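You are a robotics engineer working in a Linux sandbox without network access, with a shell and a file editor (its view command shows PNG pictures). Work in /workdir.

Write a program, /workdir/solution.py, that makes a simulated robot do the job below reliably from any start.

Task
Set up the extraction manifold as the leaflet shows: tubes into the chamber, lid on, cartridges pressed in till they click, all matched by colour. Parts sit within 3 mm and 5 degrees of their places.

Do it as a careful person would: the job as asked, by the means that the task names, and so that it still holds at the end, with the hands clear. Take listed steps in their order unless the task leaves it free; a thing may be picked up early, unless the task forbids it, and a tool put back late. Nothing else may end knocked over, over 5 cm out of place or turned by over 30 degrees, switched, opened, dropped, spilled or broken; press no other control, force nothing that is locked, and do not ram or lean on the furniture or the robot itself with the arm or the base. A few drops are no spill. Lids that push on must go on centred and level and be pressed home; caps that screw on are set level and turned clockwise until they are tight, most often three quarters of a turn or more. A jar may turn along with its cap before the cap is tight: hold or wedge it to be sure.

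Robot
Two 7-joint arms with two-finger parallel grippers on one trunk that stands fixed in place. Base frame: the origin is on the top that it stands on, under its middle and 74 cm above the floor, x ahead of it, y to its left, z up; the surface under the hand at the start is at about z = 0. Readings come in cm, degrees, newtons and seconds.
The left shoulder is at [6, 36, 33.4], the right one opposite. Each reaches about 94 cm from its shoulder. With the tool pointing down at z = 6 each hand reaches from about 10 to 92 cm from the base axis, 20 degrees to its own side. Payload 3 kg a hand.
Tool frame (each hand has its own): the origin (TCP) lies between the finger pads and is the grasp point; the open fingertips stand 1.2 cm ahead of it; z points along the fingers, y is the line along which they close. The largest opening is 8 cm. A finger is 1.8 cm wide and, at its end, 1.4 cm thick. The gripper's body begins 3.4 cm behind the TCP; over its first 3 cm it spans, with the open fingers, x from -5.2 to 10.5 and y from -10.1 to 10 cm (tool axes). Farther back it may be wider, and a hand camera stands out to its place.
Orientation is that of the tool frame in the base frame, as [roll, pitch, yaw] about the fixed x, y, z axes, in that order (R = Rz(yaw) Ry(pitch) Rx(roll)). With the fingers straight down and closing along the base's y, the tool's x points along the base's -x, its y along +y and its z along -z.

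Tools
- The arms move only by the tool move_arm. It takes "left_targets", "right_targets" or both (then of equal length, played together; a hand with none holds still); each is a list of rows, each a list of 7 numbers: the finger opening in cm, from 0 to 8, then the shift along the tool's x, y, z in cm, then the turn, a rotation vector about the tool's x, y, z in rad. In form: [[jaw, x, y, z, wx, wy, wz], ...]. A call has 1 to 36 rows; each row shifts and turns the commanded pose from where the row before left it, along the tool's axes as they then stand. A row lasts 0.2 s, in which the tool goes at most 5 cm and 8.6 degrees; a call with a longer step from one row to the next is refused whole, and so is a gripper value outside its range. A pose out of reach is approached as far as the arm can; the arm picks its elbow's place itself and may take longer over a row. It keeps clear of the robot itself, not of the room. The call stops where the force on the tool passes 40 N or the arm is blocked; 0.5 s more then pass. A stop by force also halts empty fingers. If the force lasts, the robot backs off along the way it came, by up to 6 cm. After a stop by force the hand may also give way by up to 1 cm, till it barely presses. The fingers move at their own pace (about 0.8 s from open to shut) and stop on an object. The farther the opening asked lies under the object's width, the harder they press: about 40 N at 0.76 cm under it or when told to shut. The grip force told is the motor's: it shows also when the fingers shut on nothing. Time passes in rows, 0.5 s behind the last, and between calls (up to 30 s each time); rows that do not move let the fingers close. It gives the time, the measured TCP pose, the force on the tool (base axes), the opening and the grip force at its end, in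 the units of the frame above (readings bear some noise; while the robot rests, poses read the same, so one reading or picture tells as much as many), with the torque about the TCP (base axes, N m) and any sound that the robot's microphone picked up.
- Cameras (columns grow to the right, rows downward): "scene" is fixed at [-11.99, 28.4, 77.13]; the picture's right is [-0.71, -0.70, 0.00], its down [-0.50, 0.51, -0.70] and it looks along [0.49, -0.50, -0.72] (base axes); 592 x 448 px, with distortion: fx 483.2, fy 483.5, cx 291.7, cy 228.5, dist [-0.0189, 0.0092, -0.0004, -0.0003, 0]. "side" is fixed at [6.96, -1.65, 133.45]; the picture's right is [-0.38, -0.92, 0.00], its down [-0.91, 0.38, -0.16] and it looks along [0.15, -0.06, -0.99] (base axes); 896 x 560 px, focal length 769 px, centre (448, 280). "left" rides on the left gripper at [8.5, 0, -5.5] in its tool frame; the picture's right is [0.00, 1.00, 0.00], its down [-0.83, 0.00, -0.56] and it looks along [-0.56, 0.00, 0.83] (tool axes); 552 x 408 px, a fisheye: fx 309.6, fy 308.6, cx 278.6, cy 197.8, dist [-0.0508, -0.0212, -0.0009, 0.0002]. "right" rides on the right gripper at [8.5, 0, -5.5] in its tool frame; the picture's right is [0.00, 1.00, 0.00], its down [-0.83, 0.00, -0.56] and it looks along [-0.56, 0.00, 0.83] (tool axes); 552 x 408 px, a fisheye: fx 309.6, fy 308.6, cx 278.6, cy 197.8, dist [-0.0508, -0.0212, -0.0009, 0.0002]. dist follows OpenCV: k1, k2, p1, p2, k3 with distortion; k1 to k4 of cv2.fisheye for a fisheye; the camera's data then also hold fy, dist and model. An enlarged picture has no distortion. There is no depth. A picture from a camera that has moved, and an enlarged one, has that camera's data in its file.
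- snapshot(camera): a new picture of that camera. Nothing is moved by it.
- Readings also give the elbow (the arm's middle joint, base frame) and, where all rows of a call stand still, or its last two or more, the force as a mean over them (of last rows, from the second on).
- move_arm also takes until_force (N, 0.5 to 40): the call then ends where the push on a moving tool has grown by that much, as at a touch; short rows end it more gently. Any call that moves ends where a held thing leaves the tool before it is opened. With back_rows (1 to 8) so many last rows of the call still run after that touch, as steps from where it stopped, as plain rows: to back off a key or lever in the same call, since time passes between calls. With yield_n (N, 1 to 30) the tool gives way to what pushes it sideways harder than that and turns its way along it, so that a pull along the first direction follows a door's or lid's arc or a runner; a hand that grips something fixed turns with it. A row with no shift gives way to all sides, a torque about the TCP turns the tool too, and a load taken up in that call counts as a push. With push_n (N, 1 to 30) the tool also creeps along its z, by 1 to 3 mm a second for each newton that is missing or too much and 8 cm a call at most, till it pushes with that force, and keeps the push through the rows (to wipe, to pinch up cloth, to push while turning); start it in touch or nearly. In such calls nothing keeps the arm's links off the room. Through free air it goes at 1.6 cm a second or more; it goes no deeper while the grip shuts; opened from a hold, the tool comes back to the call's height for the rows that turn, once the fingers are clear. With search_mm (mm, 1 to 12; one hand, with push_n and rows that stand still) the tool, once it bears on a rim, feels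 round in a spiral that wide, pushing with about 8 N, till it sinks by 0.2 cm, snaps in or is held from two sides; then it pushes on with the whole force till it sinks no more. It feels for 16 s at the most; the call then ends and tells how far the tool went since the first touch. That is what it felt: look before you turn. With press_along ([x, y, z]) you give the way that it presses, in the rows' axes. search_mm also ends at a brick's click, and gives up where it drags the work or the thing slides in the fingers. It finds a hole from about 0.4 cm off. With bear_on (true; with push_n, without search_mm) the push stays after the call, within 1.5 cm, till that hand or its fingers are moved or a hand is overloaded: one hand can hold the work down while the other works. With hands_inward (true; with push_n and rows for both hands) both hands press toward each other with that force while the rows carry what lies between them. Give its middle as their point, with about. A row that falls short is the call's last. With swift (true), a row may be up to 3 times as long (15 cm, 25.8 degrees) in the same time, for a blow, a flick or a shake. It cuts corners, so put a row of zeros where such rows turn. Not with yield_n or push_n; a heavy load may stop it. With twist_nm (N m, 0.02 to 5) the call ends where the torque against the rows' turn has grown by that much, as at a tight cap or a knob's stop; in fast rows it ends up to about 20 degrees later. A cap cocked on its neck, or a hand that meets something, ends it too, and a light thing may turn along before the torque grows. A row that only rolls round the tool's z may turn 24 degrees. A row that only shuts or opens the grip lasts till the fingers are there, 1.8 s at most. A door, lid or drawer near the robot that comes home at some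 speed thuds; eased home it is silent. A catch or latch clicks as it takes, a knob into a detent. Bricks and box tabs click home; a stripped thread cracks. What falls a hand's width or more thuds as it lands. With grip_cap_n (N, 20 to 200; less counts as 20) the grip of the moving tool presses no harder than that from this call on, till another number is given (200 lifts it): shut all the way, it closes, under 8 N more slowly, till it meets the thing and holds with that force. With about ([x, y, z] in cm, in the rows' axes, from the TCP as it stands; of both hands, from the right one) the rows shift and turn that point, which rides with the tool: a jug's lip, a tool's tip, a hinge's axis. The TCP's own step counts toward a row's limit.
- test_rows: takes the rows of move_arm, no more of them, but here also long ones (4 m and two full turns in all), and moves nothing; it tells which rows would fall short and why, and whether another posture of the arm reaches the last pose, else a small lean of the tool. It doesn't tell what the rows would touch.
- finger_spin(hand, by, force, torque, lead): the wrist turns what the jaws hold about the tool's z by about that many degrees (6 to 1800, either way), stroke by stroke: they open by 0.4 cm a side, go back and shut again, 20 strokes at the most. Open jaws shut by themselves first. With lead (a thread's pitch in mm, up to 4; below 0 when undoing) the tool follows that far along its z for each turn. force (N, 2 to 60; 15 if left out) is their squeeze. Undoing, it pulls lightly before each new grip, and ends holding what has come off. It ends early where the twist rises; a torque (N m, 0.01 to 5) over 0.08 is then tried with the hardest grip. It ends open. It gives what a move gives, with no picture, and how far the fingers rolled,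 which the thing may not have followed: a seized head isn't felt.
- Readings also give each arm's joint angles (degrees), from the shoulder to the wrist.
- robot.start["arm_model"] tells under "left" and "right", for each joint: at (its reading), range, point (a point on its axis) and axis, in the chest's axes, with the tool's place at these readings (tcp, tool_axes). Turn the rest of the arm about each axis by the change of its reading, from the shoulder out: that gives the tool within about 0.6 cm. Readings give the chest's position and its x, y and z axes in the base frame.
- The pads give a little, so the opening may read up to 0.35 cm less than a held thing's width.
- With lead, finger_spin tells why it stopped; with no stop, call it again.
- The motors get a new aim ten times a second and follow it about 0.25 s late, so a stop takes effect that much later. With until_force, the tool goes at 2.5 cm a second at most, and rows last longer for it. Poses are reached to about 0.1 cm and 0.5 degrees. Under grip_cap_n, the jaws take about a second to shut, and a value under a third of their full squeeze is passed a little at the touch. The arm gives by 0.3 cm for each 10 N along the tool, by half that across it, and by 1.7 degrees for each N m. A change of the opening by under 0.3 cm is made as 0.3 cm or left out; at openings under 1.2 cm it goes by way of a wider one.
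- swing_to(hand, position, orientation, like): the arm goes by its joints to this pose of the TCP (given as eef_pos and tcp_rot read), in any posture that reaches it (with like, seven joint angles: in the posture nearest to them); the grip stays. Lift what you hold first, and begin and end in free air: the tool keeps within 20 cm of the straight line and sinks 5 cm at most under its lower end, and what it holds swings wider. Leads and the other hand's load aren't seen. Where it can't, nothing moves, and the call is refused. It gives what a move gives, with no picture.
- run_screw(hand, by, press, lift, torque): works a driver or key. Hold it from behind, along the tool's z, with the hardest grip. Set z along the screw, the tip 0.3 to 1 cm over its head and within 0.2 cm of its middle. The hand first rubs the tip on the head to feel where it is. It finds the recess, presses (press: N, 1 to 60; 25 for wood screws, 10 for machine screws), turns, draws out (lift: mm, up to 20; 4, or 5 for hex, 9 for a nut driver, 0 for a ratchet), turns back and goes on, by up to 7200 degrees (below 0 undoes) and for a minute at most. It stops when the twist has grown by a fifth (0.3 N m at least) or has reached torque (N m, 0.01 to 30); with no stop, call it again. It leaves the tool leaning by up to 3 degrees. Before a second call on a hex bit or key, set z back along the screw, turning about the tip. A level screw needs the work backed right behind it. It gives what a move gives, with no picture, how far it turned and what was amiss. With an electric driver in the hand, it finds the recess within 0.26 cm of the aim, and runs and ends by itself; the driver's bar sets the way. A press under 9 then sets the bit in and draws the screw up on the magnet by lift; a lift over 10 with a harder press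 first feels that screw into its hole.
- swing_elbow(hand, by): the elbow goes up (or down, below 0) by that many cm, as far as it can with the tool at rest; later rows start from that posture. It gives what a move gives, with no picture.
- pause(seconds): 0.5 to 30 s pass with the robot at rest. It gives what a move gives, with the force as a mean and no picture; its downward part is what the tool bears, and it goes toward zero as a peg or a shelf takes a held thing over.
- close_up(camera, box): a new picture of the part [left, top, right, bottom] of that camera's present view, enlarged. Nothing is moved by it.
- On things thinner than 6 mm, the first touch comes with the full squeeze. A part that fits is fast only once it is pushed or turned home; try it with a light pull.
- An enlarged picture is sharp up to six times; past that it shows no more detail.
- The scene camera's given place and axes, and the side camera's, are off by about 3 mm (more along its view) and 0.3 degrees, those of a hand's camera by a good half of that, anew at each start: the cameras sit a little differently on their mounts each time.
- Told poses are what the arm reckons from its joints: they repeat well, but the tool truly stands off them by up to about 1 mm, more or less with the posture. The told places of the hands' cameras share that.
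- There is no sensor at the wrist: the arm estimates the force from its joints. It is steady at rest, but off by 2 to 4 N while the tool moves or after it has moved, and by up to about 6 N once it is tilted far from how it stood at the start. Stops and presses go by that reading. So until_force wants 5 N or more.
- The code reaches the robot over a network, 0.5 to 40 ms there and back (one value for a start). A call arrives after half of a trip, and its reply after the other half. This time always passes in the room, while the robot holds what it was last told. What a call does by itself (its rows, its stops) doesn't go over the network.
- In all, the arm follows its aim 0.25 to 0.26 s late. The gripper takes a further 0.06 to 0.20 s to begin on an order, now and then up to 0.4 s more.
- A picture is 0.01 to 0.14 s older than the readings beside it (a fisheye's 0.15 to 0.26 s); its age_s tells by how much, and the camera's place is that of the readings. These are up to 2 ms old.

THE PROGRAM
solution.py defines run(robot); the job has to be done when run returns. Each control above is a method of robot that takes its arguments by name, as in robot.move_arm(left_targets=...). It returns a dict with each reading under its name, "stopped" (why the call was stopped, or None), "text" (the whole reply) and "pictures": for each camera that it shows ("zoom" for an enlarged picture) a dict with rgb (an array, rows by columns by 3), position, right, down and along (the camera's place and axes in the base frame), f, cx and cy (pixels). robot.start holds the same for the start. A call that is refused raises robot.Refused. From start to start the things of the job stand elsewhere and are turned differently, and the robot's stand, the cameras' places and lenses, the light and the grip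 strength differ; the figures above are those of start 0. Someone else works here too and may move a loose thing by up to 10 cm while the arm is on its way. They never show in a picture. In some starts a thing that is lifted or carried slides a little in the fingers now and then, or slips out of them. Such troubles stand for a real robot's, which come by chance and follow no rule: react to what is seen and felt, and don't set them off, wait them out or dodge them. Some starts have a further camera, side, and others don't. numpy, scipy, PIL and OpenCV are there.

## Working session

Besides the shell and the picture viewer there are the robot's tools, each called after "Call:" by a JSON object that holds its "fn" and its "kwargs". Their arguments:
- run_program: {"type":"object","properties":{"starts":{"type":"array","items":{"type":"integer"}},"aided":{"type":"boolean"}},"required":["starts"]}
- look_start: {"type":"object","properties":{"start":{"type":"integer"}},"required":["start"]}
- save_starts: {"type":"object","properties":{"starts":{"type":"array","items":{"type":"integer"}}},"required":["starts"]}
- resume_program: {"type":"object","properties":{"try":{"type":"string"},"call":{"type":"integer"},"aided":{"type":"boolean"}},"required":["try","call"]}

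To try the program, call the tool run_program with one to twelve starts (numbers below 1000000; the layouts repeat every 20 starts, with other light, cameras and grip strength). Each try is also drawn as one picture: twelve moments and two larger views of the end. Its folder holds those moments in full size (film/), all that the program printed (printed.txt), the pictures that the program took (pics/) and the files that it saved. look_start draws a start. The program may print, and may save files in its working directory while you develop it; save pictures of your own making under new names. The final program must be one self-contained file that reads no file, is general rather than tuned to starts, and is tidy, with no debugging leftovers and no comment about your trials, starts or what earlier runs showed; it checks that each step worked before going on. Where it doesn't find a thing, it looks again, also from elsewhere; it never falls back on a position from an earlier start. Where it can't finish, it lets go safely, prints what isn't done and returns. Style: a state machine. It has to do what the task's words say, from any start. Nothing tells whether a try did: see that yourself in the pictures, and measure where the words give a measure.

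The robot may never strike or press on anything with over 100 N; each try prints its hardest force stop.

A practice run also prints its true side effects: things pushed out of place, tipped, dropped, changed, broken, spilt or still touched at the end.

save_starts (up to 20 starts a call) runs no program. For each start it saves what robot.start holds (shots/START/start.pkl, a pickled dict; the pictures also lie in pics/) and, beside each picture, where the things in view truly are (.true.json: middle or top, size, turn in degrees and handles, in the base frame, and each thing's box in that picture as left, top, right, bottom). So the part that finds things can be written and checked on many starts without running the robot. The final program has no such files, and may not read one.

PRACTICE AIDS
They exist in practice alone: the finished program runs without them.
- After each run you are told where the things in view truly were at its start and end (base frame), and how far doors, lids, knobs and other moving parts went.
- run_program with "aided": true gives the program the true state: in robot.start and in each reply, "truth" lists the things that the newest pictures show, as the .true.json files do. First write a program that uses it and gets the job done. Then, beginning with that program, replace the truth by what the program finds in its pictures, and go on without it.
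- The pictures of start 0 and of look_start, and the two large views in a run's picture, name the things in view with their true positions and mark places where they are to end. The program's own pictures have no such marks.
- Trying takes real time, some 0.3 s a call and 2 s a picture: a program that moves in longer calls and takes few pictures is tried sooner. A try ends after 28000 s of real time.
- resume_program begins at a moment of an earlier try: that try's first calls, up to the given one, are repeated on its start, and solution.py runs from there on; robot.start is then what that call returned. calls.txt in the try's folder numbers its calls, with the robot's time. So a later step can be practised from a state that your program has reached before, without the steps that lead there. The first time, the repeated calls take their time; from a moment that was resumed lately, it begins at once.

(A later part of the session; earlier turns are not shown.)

View /tmp/a.png

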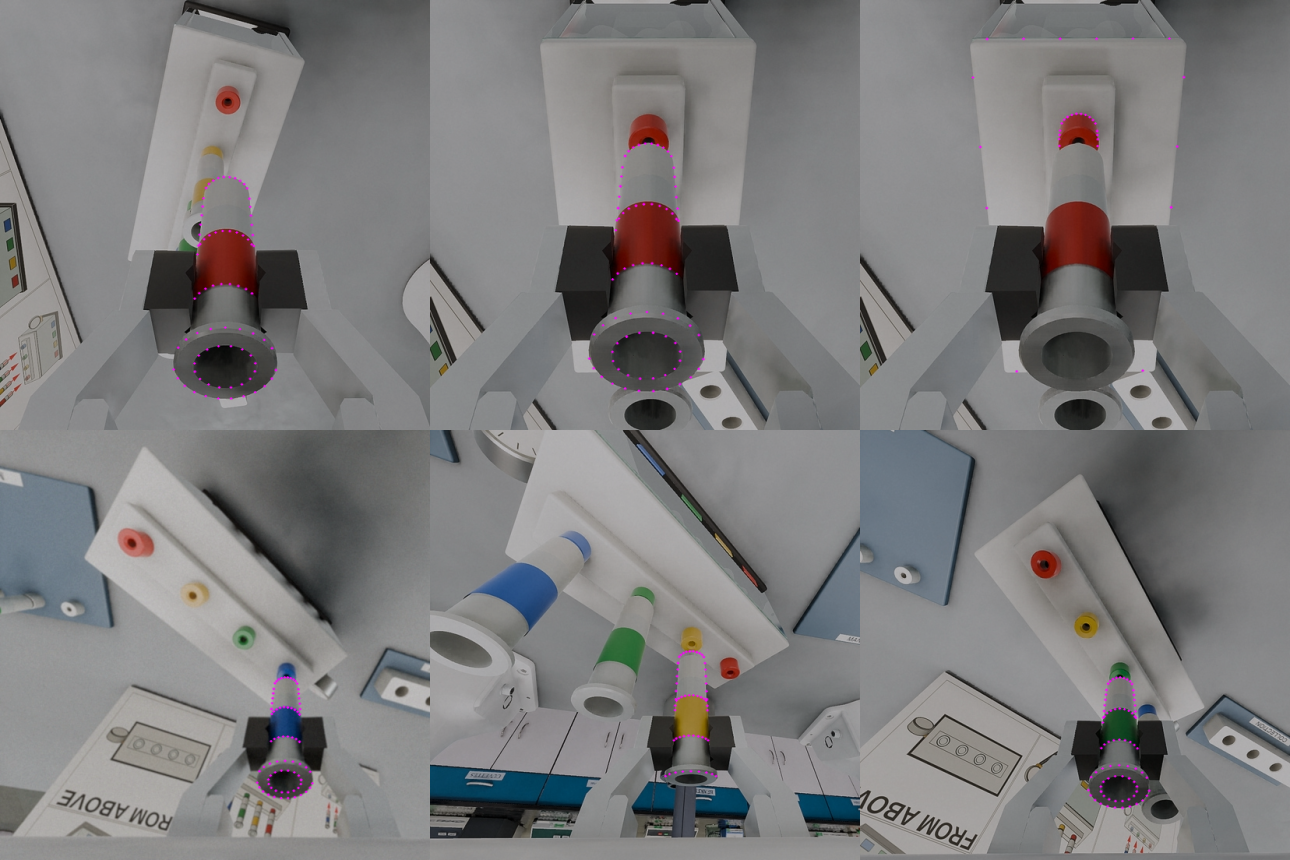

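```bash
cd /workdir && wc -l src/*.py && cat src/a_geometry.py src/b_arm.py src/c_solids.py
```

```text
   98 src/a_geometry.py
   76 src/b_arm.py
  100 src/c_solids.py
  189 src/d_pictures.py
  213 src/e_things.py
  142 src/f_search.py
  162 src/g_hands.py
  119 src/h_bench.py
  230 src/i_plans.py
   89 src/j_pilot.py
  303 src/k_job.py
 1721 total
"""Sets up the extraction manifold: tubes into the chamber, lid on, cartridges clicked in.

Everything is found with the two hand cameras, by fitting the outlines of the parts to the
pictures. Lengths are in cm, angles in degrees, poses are 4 x 4 matrices.
"""
import collections
import enum
import functools
import itertools

import cv2
import numpy as np
from scipy.ndimage import gaussian_filter1d
from scipy.spatial.transform import Rotation

# --------------------------------------------------------------------------- geometry

UP = np.array([0.0, 0.0, 1.0])


def turn(axis, angle):
    """Rotation about one axis; an array of angles gives an array of poses."""
    a = np.radians(np.asarray(angle, float))
    i, j, k = {'x': (0, 1, 2), 'y': (1, 2, 0), 'z': (2, 0, 1)}[axis]
    pose = np.zeros(a.shape + (4, 4))
    pose[..., i, i] = pose[..., 3, 3] = 1
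    pose[..., j, j] = pose[..., k, k] = np.cos(a)
    pose[..., k, j] = np.sin(a)
    pose[..., j, k] = -np.sin(a)
    return pose


def shift(x, y, z):
    pose = np.eye(4)
    pose[:3, 3] = x, y, z
    return pose


def inv(pose):
    return np.linalg.inv(pose)


def apply(pose, points):
    return np.asarray(points, float) @ pose[:3, :3].T + pose[:3, 3]


def unit(v):
    return v / (np.linalg.norm(v, axis=-1, keepdims=True) + 1e-12)


def twist(step):
    """The pose made of a shift and a rotation vector."""
    pose = shift(*step[:3])
    pose[:3, :3] = Rotation.from_rotvec(step[3:]).as_matrix()
    return pose


def step_between(a, b):
    """Shift and rotation vector that lead from a to b, in the axes of a."""
    d = inv(a) @ b
    return np.r_[d[:3, 3], Rotation.from_matrix(d[:3, :3]).as_rotvec()]


def gap(a, b):
    """Distance and angle between two poses."""
    step = step_between(a, b)
    return np.linalg.norm(step[:3]), np.degrees(np.linalg.norm(step[3:]))


def blend(a, b, t):
    return a @ twist(step_between(a, b) * t)


def flat(x, y, z, yaw):
    return shift(x, y, z) @ turn('z', yaw)


def yaw_of(pose):
    return np.degrees(np.arctan2(pose[1, 0], pose[0, 0]))


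def pointing_down(point, yaw=0.0, lean=0.0):
    """A tool pose; at yaw 0 its camera is toward -x, and a lean lowers the camera's side."""
    return flat(*point, yaw) @ turn('y', 180 - lean)


def raised(pose, height):
    return shift(0, 0, height) @ pose


def drawn_back(pose, distance):
    return pose @ shift(0, 0, -distance)


def tilt_between(a, b):
    """The angle between the z axes of two poses."""
    return np.degrees(np.arccos(np.clip(a[:3, 2] @ b[:3, 2], -1, 1)))


# --------------------------------------------------------------------------- the arms

UPPER_ARM = np.array([8.25, 0.0, 31.6])
FOREARM = np.array([-8.25, 0.0, 38.4])
WRIST_TO_TOOL = np.array([-8.8, 0.0, 20.7])
RESTING = np.array([-25.0, -30.0, 0.0, 105.0, 0.0, 95.0, 0.0])


class Kinematics:
    """Forward and inverse kinematics of one arm."""

    def __init__(self, start, hand):
        model = start['arm_model'][hand]
        self.side = 1 if hand == 'left' else -1
        self.signs = np.where(np.arange(7) % 2, 1, -self.side)
        self.shoulder = np.add(start['chest position'], model['point'][0])
        self.low, self.high = np.array(model['range']).T

    def chain(self, joints):
        """The tool's pose, the elbow and the wrist."""
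        q = np.asarray(joints) * self.signs
        upper = turn('z', q[..., 0]) @ turn('y', q[..., 1]) @ turn('z', q[..., 2])
        fore = upper @ turn('y', q[..., 3])
        hand = fore @ turn('z', q[..., 4]) @ turn('y', q[..., 5])
        elbow = self.shoulder + upper[..., :3, :3] @ UPPER_ARM
        wrist = elbow + fore[..., :3, :3] @ FOREARM
        pose = hand @ turn('z', q[..., 6])
        pose[..., :3, 3] = wrist + hand[..., :3, :3] @ WRIST_TO_TOOL
        return pose, elbow, wrist

    def postures(self, pose):
        """All sets of joint angles for a pose, sampled along the last joint."""
        q7 = np.arange(self.low[6], self.high[6], 1.0) * self.signs[6]
        hand = (pose @ turn('z', -q7))[:, :3, :3]
        reach = pose[:3, 3] - hand @ WRIST_TO_TOOL - self.shoulder
        a, b = np.linalg.norm(UPPER_ARM), np.linalg.norm(FOREARM)
        bend = ((reach ** 2).sum(1) - a * a - b * b) / (2 * a * b)
        straight = np.arctan2(*UPPER_ARM[::2]) - np.arctan2(*FOREARM[::2])
        q4 = np.degrees(straight + np.arccos(np.clip(bend, -1, 1)))
        in_fore = turn('y', -q4)[:, :3, :3] @ UPPER_ARM + FOREARM
        in_hand = np.einsum('nji,nj->ni', hand, reach)
        sine = -in_hand[:, 1] / in_fore[:, 0]
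        ok = (np.abs(bend) < 1) & (np.abs(sine) < 1)
        hand, q4, q7, in_fore, in_hand = hand[ok], q4[ok], q7[ok], in_fore[ok], in_hand[ok]
        roll = np.degrees(np.arcsin(sine[ok]))
        found = []
        for q5 in (roll, (360 - roll) % 360 - 180):
            q6 = np.degrees(np.arctan2(in_fore[:, 0] * np.cos(np.radians(q5)), in_fore[:, 2])
                            - np.arctan2(in_hand[:, 0], in_hand[:, 2]))
            q6 = (q6 + 107) % 360 - 107
            upper = hand @ (turn('y', -q6) @ turn('z', -q5) @ turn('y', -q4))[:, :3, :3]
            for s in (1, -1):
                q1 = np.degrees(np.arctan2(s * upper[:, 1, 2], s * upper[:, 0, 2]))
                q2 = s * np.degrees(np.arccos(np.clip(upper[:, 2, 2], -1, 1)))
                q3 = np.degrees(np.arctan2(s * upper[:, 2, 1], -s * upper[:, 2, 0]))
                found.append(np.stack([q1, q2, q3, q4, q5, q6, q7], 1) * self.signs)
        found = np.vstack(found)
        return found[((found > self.low) & (found < self.high)).all(1)]

    def strain(self, q):
        """How awkward a posture is: twisted, near a joint's end or nearly stretched out."""
        room = np.minimum(q - self.low, self.high - q)
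        room[..., 3] = np.minimum(room[..., 3], (q[..., 3] - 30) / 1.5)
        tight = (np.maximum(0, 1 - room / 18) ** 2).sum(-1) + 50 * (room.min(-1) < 3)
        return (q[..., 2] / 45) ** 2 + (q[..., 4] / 110) ** 2 + 4 * tight

    def solve(self, pose, near=None):
        """The easiest posture for a pose and its strain, which grows across the trunk too."""
        q = self.postures(pose)
        strain = self.strain(q) + (max(0.0, -self.side * pose[1, 3] - 8) / 10) ** 2
        q, strain = q[strain < 6], strain[strain < 6]
        if not len(q):
            return None, np.inf
        best = np.argmin(strain if near is None else strain + (((q - near) / 50) ** 2).sum(1))
        return q[best], strain[best]


# --------------------------------------------------------------------------- solids

class Solid:
    """A box, or with a radius a cylinder along its z."""

    def __init__(self, pose, half, radius=0.0):
        self.pose, self.back, self.half, self.radius = pose, inv(pose), np.array(half), radius
        self.extent = self.half + [radius, radius, 0]
        span = np.abs(pose[:3, :3]) @ self.extent
        self.low, self.high = pose[:3, 3] - span, pose[:3, 3] + span

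    def moved(self, pose):
        return Solid(pose @ self.pose, self.half, self.radius)

    def own_distance(self, local):
        q = np.abs(local) - self.half
        across = (np.hypot(np.maximum(q[..., 0], 0), np.maximum(q[..., 1], 0))
                  + np.minimum(np.maximum(q[..., 0], q[..., 1]), 0) - self.radius)
        return (np.hypot(np.maximum(across, 0), np.maximum(q[..., 2], 0))
                + np.minimum(np.maximum(across, q[..., 2]), 0))

    def distance(self, points):
        return self.own_distance(apply(self.back, points))

    def hides(self, eye, points, margin=0.0):
        """Which of the points lie behind this solid, seen from the eye."""
        origin = apply(self.back, eye)
        ray = apply(self.back, points) - origin + 1e-9
        ends = (np.array([-1, 1])[:, None, None] * (self.extent + margin) - origin) / ray
        enter, leave = np.maximum(ends.min(0).max(1), 0), np.minimum(ends.max(0).min(1), 1)
        hit = enter < leave
        if self.radius and hit.any():
            nearest = -(ray[:, :2] @ origin[:2]) / (ray[:, :2] ** 2).sum(1)
            spot = origin[:2] + np.clip(nearest, enter, leave)[:, None] * ray[:, :2]
            hit &= np.hypot(*spot.T) < self.radius + margin
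        return hit

    def skin(self, spacing):
        """Points all over the surface."""
        axes = [np.linspace(-e, e, int(np.ceil(2 * e / spacing)) + 1) for e in self.extent]
        grid = np.stack(np.meshgrid(*axes), -1).reshape(-1, 3)
        grid = grid[np.isclose(np.abs(grid), self.extent).any(1)]
        if self.radius:
            grid[:, :2] /= np.maximum(1, np.hypot(*grid[:, :2].T) / self.radius)[:, None]
        return apply(self.pose, grid)


def box(x, y, z):
    """A box by its spans along the three axes."""
    spans = np.array([x, y, z], float)
    return Solid(shift(*spans.mean(1)), np.ptp(spans, axis=1) / 2)


def cylinder(radius, low, high, x=0.0, y=0.0):
    return Solid(shift(x, y, (low + high) / 2), (0, 0, (high - low) / 2), radius)


def placed(solids, pose):
    return [solid.moved(pose) for solid in solids]


def near(solids, points, margin):
    """The solids that may come within the margin of the points."""
    low, high = points.min(0) - margin, points.max(0) + margin
    return [solid for solid in solids if (solid.low < high).all() and (solid.high > low).all()]


def clearance(points, solids, enough=3.0):
    """The least distance from the points to the solids, as far as it is under 'enough'."""
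    points = np.atleast_2d(points)
    return min([enough] + [solid.distance(points).min() for solid in near(solids, points, enough)])


def finger_solids(opening):
    solids = []
    for side in (1, -1):
        finger = shift(0, side * opening / 2, 0) @ turn('z', 90 - 90 * side)
        slope = shift(0, 1.42, -0.3) @ turn('x', 30)
        solids += placed([box((-0.9, 0.9), (0, 1.42), (-0.55, 1.2)),
                          box((-1.0, 1.0), (-0.8, 0), (-3.4, 0)).moved(slope)], finger)
    return solids


PALM = [box((-2.5, 2.5), (-10.1, 10.1), (-11.5, -3.4)),
        box((-5.3, -2.4), (-1.8, 1.8), (-8.6, -4.2)),
        box((2.4, 10.7), (-1.8, 1.8), (-9.6, -4.1)),
        cylinder(4.8, -24, -11.5),
        box((-3, 3), (0, 9.2), (-15.5, -11.5))]
PALM_SKIN = np.vstack([solid.skin(1.3 if solid.pose[2, 3] > -10 else 2.5) for solid in PALM])


@functools.cache
def finger_skin(opening):
    return np.vstack([solid.skin(0.45) for solid in finger_solids(opening)])


def hand_skin(opening):
    return np.vstack([PALM_SKIN, finger_skin(round(opening, 1))])
```

```bash
cd /workdir && cat src/d_pictures.py src/e_things.py
```

```text
# --------------------------------------------------------------------------- pictures

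COLOURS = ('blue', 'green', 'yellow', 'red')
TINTS = {'blue': (-0.3, -0.7, 1.0), 'green': (-0.7, 1.0, -0.3), 'yellow': (0.5, 0.5, -1.0),
         'red': (1.0, -0.7, -0.3), 'mint': (-2.0, 2.0, 0.0), 'light': (0.5, 0.5, 0.5),
         'dark': (-0.5, -0.5, -0.5), 'slate': (-1.2, -0.4, 0.8), 'any': (0.6, 0.6, 0.6)}
HUES = {'blue': (206, 240), 'green': (108, 155), 'yellow': (30, 58), 'red': (350, 378)}
FAINTEST = {'blue': 40, 'green': 22, 'yellow': 34, 'red': 38}


def edges(points, tangents, outward, tint):
    """Points of an outline; the tint is stronger on their inner side, 'any' on either."""
    columns = np.broadcast_arrays(points, tangents, outward, np.array(TINTS[tint]))
    return np.c_[np.hstack(columns), np.full(len(points), tint == 'any')]


def line(a, b, outward, tint, count=8):
    along_it = ((np.arange(count) + 0.5) / count)[:, None]
    return edges(a + along_it * np.subtract(b, a), np.subtract(b, a), outward, tint)


def arc(centre, radius, tint, outward=(1, 0), middle=0.0, half=np.pi, count=24):
    """Part of a level circle; outward is given as (away from the centre, up)."""
    count = int(round(count * half / np.pi))
    angles = middle + half * (2 * np.arange(count) + 1 - count) / max(count, 1)
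    spokes = np.stack([np.cos(angles), np.sin(angles), 0 * angles], 1)
    return edges(centre + radius * spokes, np.cross(UP, spokes),
                 outward[0] * spokes + outward[1] * UP, tint)


def frame(x, y, z, tint, outward=1, count=14):
    """A level rectangle by its half sizes."""
    corners = np.array([[x, y, z], [-x, y, z], [-x, -y, z], [x, -y, z]])
    return np.vstack([line(a, b, outward * (a + b) * [1, 1, 0], tint, count)
                      for a, b in zip(corners, np.roll(corners, 1, 0))])


class Barrel:
    """The lines that an upright cylinder shows to an eye."""

    def __init__(self, eye, radius, x=0.0):
        self.radius, self.foot = radius, np.array([x, 0.0, 0.0])
        self.facing = np.arctan2(eye[1], eye[0] - x)
        self.half = np.arccos(min(1.0, radius / (np.hypot(eye[0] - x, eye[1]) + 1e-9)))

    def sides(self, low, high, tint, count=6):
        spokes = [np.array([np.cos(a), np.sin(a), 0]) for a in
                  (self.facing - self.half, self.facing + self.half)]
        return np.vstack([line(self.foot + self.radius * s + low * UP,
                               self.foot + self.radius * s + high * UP, s, tint,
                               count * (self.half > 0.3)) for s in spokes])

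    def front(self, z, up, tint):
        return arc(self.foot + z * UP, self.radius, tint, (0, up), self.facing, 0.85 * self.half)

    def rear(self, z, up, tint):
        return arc(self.foot + z * UP, self.radius, tint, (0, up), self.facing + np.pi,
                   np.pi - 1.1 * self.half)


class Picture:
    """An enlarged, white-balanced picture with the camera's pose and what blocks its view."""

    def __init__(self, data, pose, gains, blockers=()):
        self.rgb = data['rgb'].astype(np.float32) * np.float32(gains)
        self.pose, self.back, self.eye = pose, inv(pose), pose[:3, 3]
        self.focal, self.centre = data['f'], np.array([data['cx'], data['cy']]) - 0.5
        self.blockers = list(blockers)
        self.patches = functools.cache(self.find_patches)

    def project(self, points):
        local = apply(self.back, points)
        return self.centre + self.focal * local[..., :2] / np.maximum(local[..., 2:], 1e-3)

    def rays(self, pixels):
        local = np.c_[(pixels - self.centre) / self.focal, np.ones(len(pixels))]
        return unit(local @ self.pose[:3, :3].T)

    def on_level(self, pixels, height):
        rays = self.rays(pixels)
        return self.eye + rays * (height - self.eye[2]) / np.minimum(rays[:, 2:], -1e-3)

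    def shows(self, points, solids=()):
        pixels = self.project(points)
        shown = ((pixels > 4) & (pixels < np.array(self.rgb.shape[1::-1]) - 5)).all(1)
        for solid in [*self.blockers, *solids]:
            if shown.any():
                shown[shown] = ~solid.hides(self.eye, points[shown], 0.04)
        return shown

    def colour_at(self, points):
        pixels = self.project(points).astype(np.float32)
        return cv2.remap(self.rgb, pixels[..., 0], pixels[..., 1], cv2.INTER_LINEAR,
                         borderMode=cv2.BORDER_REPLICATE)

    def find_patches(self, colour):
        """The middles of the patches of one colour."""
        hue, saturation, value = cv2.split(cv2.cvtColor(
            cv2.GaussianBlur(self.rgb, (0, 0), 1.0), cv2.COLOR_RGB2HSV))
        first, last = HUES[colour]
        chroma = saturation * value * ((hue - first) % 360 < last - first)
        found = []
        for least in FAINTEST[colour] * np.array([1, 1.6, 2.3]):
            mask = (chroma > least).astype(np.uint8)
            _, _, stats, middles = cv2.connectedComponentsWithStats(mask)
            area = stats[1:, cv2.CC_STAT_AREA] / self.focal ** 2
            found.append(middles[1:][(area > 1e-4) & (area < 0.1)])
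        return np.vstack(found)

    def trace(self, thing, pose, solids):
        """The visible points of a thing's outline, the direction across it, and its tints."""
        rows = thing.outline(apply(inv(pose), self.eye))
        points = apply(pose, rows[:, :3])
        across = unit(np.cross(points - self.eye, rows[:, 3:6] @ pose[:3, :3].T))
        across *= np.sign((across * (rows[:, 6:9] @ pose[:3, :3].T)).sum(1))[:, None]
        shown = self.shows(points, solids)
        return points[shown], across[shown], rows[shown, 9:12], rows[shown, 12] > 0

    def profiles(self, trace, offsets):
        points, across, tints, _ = trace
        colours = self.colour_at(points[:, None] + offsets[..., None] * across[:, None])
        return (colours * tints[:, None]).sum(-1)

    def match(self, trace, reach):
        """Offsets from an outline to the best edges, their strength, and cm to a pixel."""
        grain = np.linalg.norm(trace[0] - self.eye, axis=1) / self.focal
        steps = np.linspace(-1, 1, 25)
        reach = np.maximum(reach, 5 * grain)
        fall = -4 * gaussian_filter1d(self.profiles(trace, reach[:, None] * steps), 1.6, order=1,
                                      mode='nearest')
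        fall = np.where(trace[3][:, None], np.abs(fall), fall)
        peaks = (fall[:, 1:-1] >= fall[:, :-2]) & (fall[:, 1:-1] >= fall[:, 2:])
        best = 1 + np.argmax(peaks * fall[:, 1:-1] * (1 - 0.6 * steps[1:-1] ** 2), 1)
        before, peak, after = (fall[np.arange(len(best)), best + i] for i in (-1, 0, 1))
        between = np.clip((before - after) / np.minimum(before - 2 * peak + after, -1e-6), -1, 1)
        strength = np.clip((peak * peaks.any(1) - 4) / 14, 0, 1)
        return reach * (steps[best] + between / 24), strength, reach, grain


def contrast(thing, pose, pictures):
    """A quick measure of how well a thing at this pose agrees with the pictures' colours."""
    total = 0.0
    for picture in pictures:
        trace = picture.trace(thing, pose, ())
        if len(trace[0]):
            inner, outer = picture.profiles(trace, np.array([[-0.22, 0.22]])).T
            step = np.where(trace[3], 0.5 * np.abs(inner - outer), inner - outer)
            total += (np.clip(step / 40, -1, 1) - 0.1).sum()
    return total


def fit(thing, guess, pictures, slack, solids=(), reach=0.5):
    """Lays a thing's outline on the edges in the pictures.

    The slack tells how far off the guess may be, along and about its own axes. Gives the
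    pose, the share of the visible outline that lies on edges, and that number of points.
    """
    prior = np.diag(1 / np.r_[slack[:3], np.radians(slack[3:])] ** 2)
    views = []
    for picture in pictures:
        points = picture.trace(thing, guess, ())[0]
        if len(points):
            views.append((picture, [solid for solid in solids
                                    if solid.hides(picture.eye, points[::4], 1.0).any()]))
    pose, hits, count = guess, 0.0, 0
    for span in reach * np.array([1, 0.7, 0.4, 0.2, 0.1, 0.05]):
        found = []
        for picture, in_the_way in views:
            trace = picture.trace(thing, pose, in_the_way)
            if len(trace[0]):
                found.append(np.column_stack([*trace[:2], *picture.match(trace, span)]))
        if not found:
            return guess, 0.0, 0.0
        found = np.vstack(found)
        points, across = apply(inv(pose), found[:, :3]), found[:, 3:6] @ pose[:3, :3]
        offset, strength, width, grain = found[:, 6:].T
        slope = np.c_[across, np.cross(points, across)]
        drift, step = step_between(guess, pose), np.zeros(6)
        for softness in (0.6, 0.4, 0.25, 0.25):
            miss = (offset - slope @ step) / (softness * width)
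            weight = strength / (1 + miss ** 2) ** 2 / (0.3 * width + 0.01) ** 2
            step = np.linalg.solve(slope.T * weight @ slope + prior,
                                   slope.T * weight @ offset - prior @ drift)
        pose = pose @ twist(step)
        hits = (strength / (1 + ((offset - slope @ step) / (1.2 * grain + 0.02)) ** 4)).sum()
        count = len(offset)
    return pose, hits / count, hits


# --------------------------------------------------------------------------- the things

PLACES = {'red': -6.0, 'yellow': -2.0, 'green': 2.0, 'blue': 6.0}
RESTS, LOOSE = (0.5, 0.5, 0.06, 0.2, 0.2, 5), (0.7, 0.7, 0.7, 12, 12, 5)


class Pads:
    """The open finger pads as their own camera should see them."""

    def __init__(self, mount):
        rows = []
        for side in (1, -1):
            for a, b, outward in (((-0.88, 4.05, -0.52), (-0.88, 4.75, -0.52), (-1, 0, 0)),
                                  ((-0.88, 4.0, -0.48), (-0.88, 4.0, 0.05), (0, -1, 0)),
                                  ((0.88, 4.1, 0.99), (0.88, 4.75, 0.99), (0, 0, 1)),
                                  ((0.88, 4.955, -0.4), (0.88, 4.955, 0.75), (0, 1, 0)),
                                  ((-0.8, 4.82, -0.52), (0.7, 4.82, -0.52), (0, 1, 0))):
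                a, b, outward = np.array([a, b, outward]) * [1, side, 1]
                rows.append(line(apply(inv(mount), a), apply(inv(mount), b),
                                 outward @ mount[:3, :3], 'dark', 12))
        self.rows = np.vstack(rows)

    def outline(self, eye):
        return self.rows


class Thing:
    """Something on the bench: its pose once it is found, its outline and its solids."""
    MIDDLE, SHARE = (0, 0, 0), 0.35
    solids = ()
    opaque = True

    def __init__(self, name, colour=None):
        self.name, self.colour, self.pose = name, colour, None

    def body(self):
        return [] if self.pose is None else placed(self.solids, self.pose)

    def skin(self):
        return np.vstack([solid.skin(0.9) for solid in self.solids])

    def settle(self, pose):
        """A guess of its pose set onto its support, and how far that may be off."""
        return flat(*pose[:2, 3], 0, yaw_of(pose)), RESTS

    def agrees(self, pose, share, hits, pictures):
        """Whether a fit is good enough to be believed."""
        return share > self.SHARE and hits > 25

    def mistakable(self, pose):
        """Other poses in which it looks much the same."""
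        return []


class Board(Thing):
    """A slate-blue plate with something standing on it."""
    TOP, HALF = 0.8, (0, 0)

    def outline(self, eye):
        return frame(*self.HALF, self.TOP - 0.1, 'slate')


class Holder(Board):
    HALF = 9.5, 4
    solids = [box((-9.5, 9.5), (-4, 4), (0, Board.TOP)), box((-8.5, 8.5), (-1.7, 1.7), (0, 3.4))]


class Tray(Board):
    HALF, PEGS = (10, 7.2), [(x, 5.2) for x in (-6.6, -2.2, 2.2, 6.6)]
    solids = ([box((-10, 10), (-7.2, 7.2), (0, Board.TOP))]
              + [cylinder(0.75, 0, 1.9, *peg) for peg in PEGS])

    def outline(self, eye):
        return np.vstack([super().outline(eye)]
                         + [arc((*peg, 1.9), 0.25, 'dark', count=6) for peg in self.PEGS])

    def mistakable(self, pose):
        return [pose @ turn('z', 180)]


class Leaflet(Thing):
    """Its frame is at its lower front edge, with x into the stand."""
    LEAN, WIDTH = 30, 42

    def span(self, low, high):
        """Covers wherever the sheet can reach, given the part of it that was seen."""
        sheet = box((-0.2, 12), (min(low, high - self.WIDTH) - 0.5,
                                 max(high, low + self.WIDTH) + 0.5), (-1, 31))
        self.solids = [sheet.moved(turn('y', self.LEAN))]


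class Chamber(Thing):
    RACK, RIM = 4.62, 9.6
    opaque = False
    solids = [box((-9, 9), (3.5, 4), (0, RIM)), box((-9, 9), (-4, -3.5), (0, RIM)),
              box((8.5, 9), (-4, 4), (0, RIM)), box((-9, -8.5), (-4, 4), (0, RIM)),
              box((-9.4, 9.4), (-4.4, 4.4), (0, 1)), box((9, 13), (-2.4, 2.4), (3, 9))]

    def outline(self, eye):
        rows = [frame(9.02, 4.02, 9.55, 'mint'), frame(8.38, 3.38, 9.55, 'mint', -1)]
        for colour, x in PLACES.items():
            rows += [arc((x, 0, self.RACK), 1.475, colour),
                     arc((x, 0, self.RACK), 1.0, colour, (-1, 0), count=12)]
        return np.vstack(rows)


class Lid(Thing):
    """Its frame is under its lip. It is taken by its two middle ports."""
    PLATE, BAR, PORT = 1.4, 2.63, 3.57
    SEAT, SHARE = 9.0, 0.5
    WIDTH, OPEN_TO_TAKE, OPEN_TO_LEAVE, SPINS = 5.4, 6.6, 6.4, (0,)
    PLAY = 0.06, 0.25, 0.25, 4, 1, 3
    VANTAGE, POISE, FOOT, TOLERANCE = 10.5, 1.6, (0, 0, 0), 0.07
    solids = ([box((-9, 9), (-4, 4), (0, PLATE)), box((-8, 8), (-1.3, 1.3), (PLATE, BAR))]
              + [cylinder(0.7, 2.6, 3.6, x) for x in PLACES.values()])

    def settle(self, pose):
        for support in (0, Board.TOP, self.SEAT):
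            if abs(pose[2, 3] - support) < 0.25 and tilt_between(pose, np.eye(4)) < 2:
                return flat(*pose[:2, 3], support, yaw_of(pose)), RESTS
        return pose, LOOSE

    def top_grips(self, lean):
        tips = 1.2 * np.cos(np.radians(lean)) + 0.9 * abs(np.sin(np.radians(lean)))
        return [pointing_down((0, 0, self.BAR + 0.14 + tips), yaw, lean) for yaw in (90, -90)]

    def centred(self, held):
        """Its pose in the tool's frame once the pads have shut on it."""
        return shift(0, -held[1, 3], 0) @ held

    def outline(self, eye):
        rows = [frame(9.05, 4.01, 1.23, 'any', count=6)]
        for colour, x in PLACES.items():
            port = Barrel(eye, 0.672, x)
            rows += [port.rear(self.PORT, 1, colour), port.front(self.BAR, -1, colour),
                     port.sides(self.BAR, self.PORT, colour, 3)]
        return np.vstack(rows)


class Rod(Thing):
    """A tube or a cartridge. Its frame is at its mouth, with z out of it."""
    RADIUS, STORED = 0.8, 8.3
    WIDTH, OPEN_TO_TAKE, SPINS = 1.6, 3.2, range(0, 360, 15)
    PLAY = 0.3, 0.04, 0.25, 0.6, 3, 1

    def settle(self, pose):
        return pose, (0.5, 0.5, 0.1, 2, 2, 1) if pose[2, 2] > 0.98 else (*LOOSE[:5], 1)

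    def top_grips(self, lean):
        return [pointing_down((0, 0, -self.GRIP), 0, lean)]

    def centred(self, held):
        """Its pose in the tool's frame once the pads have shut on it."""
        x, _, z = held[:3, 2]
        return shift(held[0, 3], 0, held[2, 3]) @ turn('y', np.degrees(np.arctan2(x, z)))

    def mistakable(self, pose):
        middle = shift(*self.MIDDLE)
        return [] if pose[2, 2] > 0.7 else [pose @ middle @ turn('x', 180) @ inv(middle)]

    def agrees(self, pose, share, hits, pictures):
        band = apply(pose, self.MIDDLE)
        return super().agrees(pose, share, hits, pictures) and any(
            (np.linalg.norm(np.cross(band - p.eye, p.rays(p.patches(self.colour))), axis=1) < 1.1).any()
            for p in pictures)


class Tube(Rod):
    LENGTH, BAND = 7.5, (-2.27, -0.73)
    MIDDLE, SEAT, SHARE = (0, 0, -1.5), 8.55, 0.42
    GRIP, OPEN_TO_LEAVE = 0.4, 2.2
    VANTAGE, POISE, FOOT, TOLERANCE = 10.5, 4.6, (0, 0, -LENGTH), 0.12
    opaque = False
    solids = [cylinder(Rod.RADIUS, -LENGTH, 0)]

    def outline(self, eye):
        band, glass = Barrel(eye, 0.805), Barrel(eye, 0.76)
        low, high = self.BAND
        ball = (0.8 - self.LENGTH) * UP
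        view = unit(eye - ball)
        side = unit(np.cross(UP, view))
        angles = np.linspace(-1.2, 1.2, 9)[:, None]
        spokes = np.cos(angles) * np.cross(side, view) + np.sin(angles) * side
        return np.vstack([band.sides(low, high, self.colour, 8),
                          band.front(low, -1, self.colour), band.front(high, 1, self.colour),
                          arc((0, 0, 0), 0.78, 'any', count=16), glass.sides(ball[2], low, 'any'),
                          edges(ball + 0.76 * spokes, np.cross(view, spokes), spokes, 'any')])


class Cartridge(Rod):
    LENGTH, BAND, BODY = 7.3, (-3.4, -1.45), -6.4
    MIDDLE, SEAT, SHARE = (0, 0, -2.4), 10.05, 0.52
    GRIP, OPEN_TO_LEAVE = 1.4, 2.8
    VANTAGE, POISE, FOOT, TOLERANCE = 4.0, 1.35, (0, 0, -LENGTH), 0.06
    ENTERED = 0.72
    FLANGE = cylinder(1.05, -0.2, 0)
    solids = [FLANGE, cylinder(Rod.RADIUS, BODY, 0), cylinder(0.2, -LENGTH, BODY)]

    def outline(self, eye):
        band, body, flange, tip = (Barrel(eye, radius) for radius in (0.795, 0.795, 1.053, 0.19))
        low, high = self.BAND
        barrel = np.vstack([band.sides(low, high, self.colour, 8),
                            band.front(low, -1, self.colour), band.front(high, 1, self.colour),
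                            body.sides(self.BODY, low, 'any'), body.front(self.BODY, -1, 'any')])
        nose = tip.sides(-self.LENGTH, self.BODY, 'any', 6)
        rows = [barrel[~self.FLANGE.hides(eye, barrel[:, :3], 0.05)],
                nose[~self.solids[1].hides(eye, nose[:, :3], 0.05)], flange.front(-0.05, 1, 'any')]
        if eye[2] > 0.3 * np.hypot(*eye[:2]):
            rows += [arc((0, 0, 0), 0.62, 'dark', count=16), flange.rear(-0.05, 1, 'any')]
        return np.vstack(rows)
```

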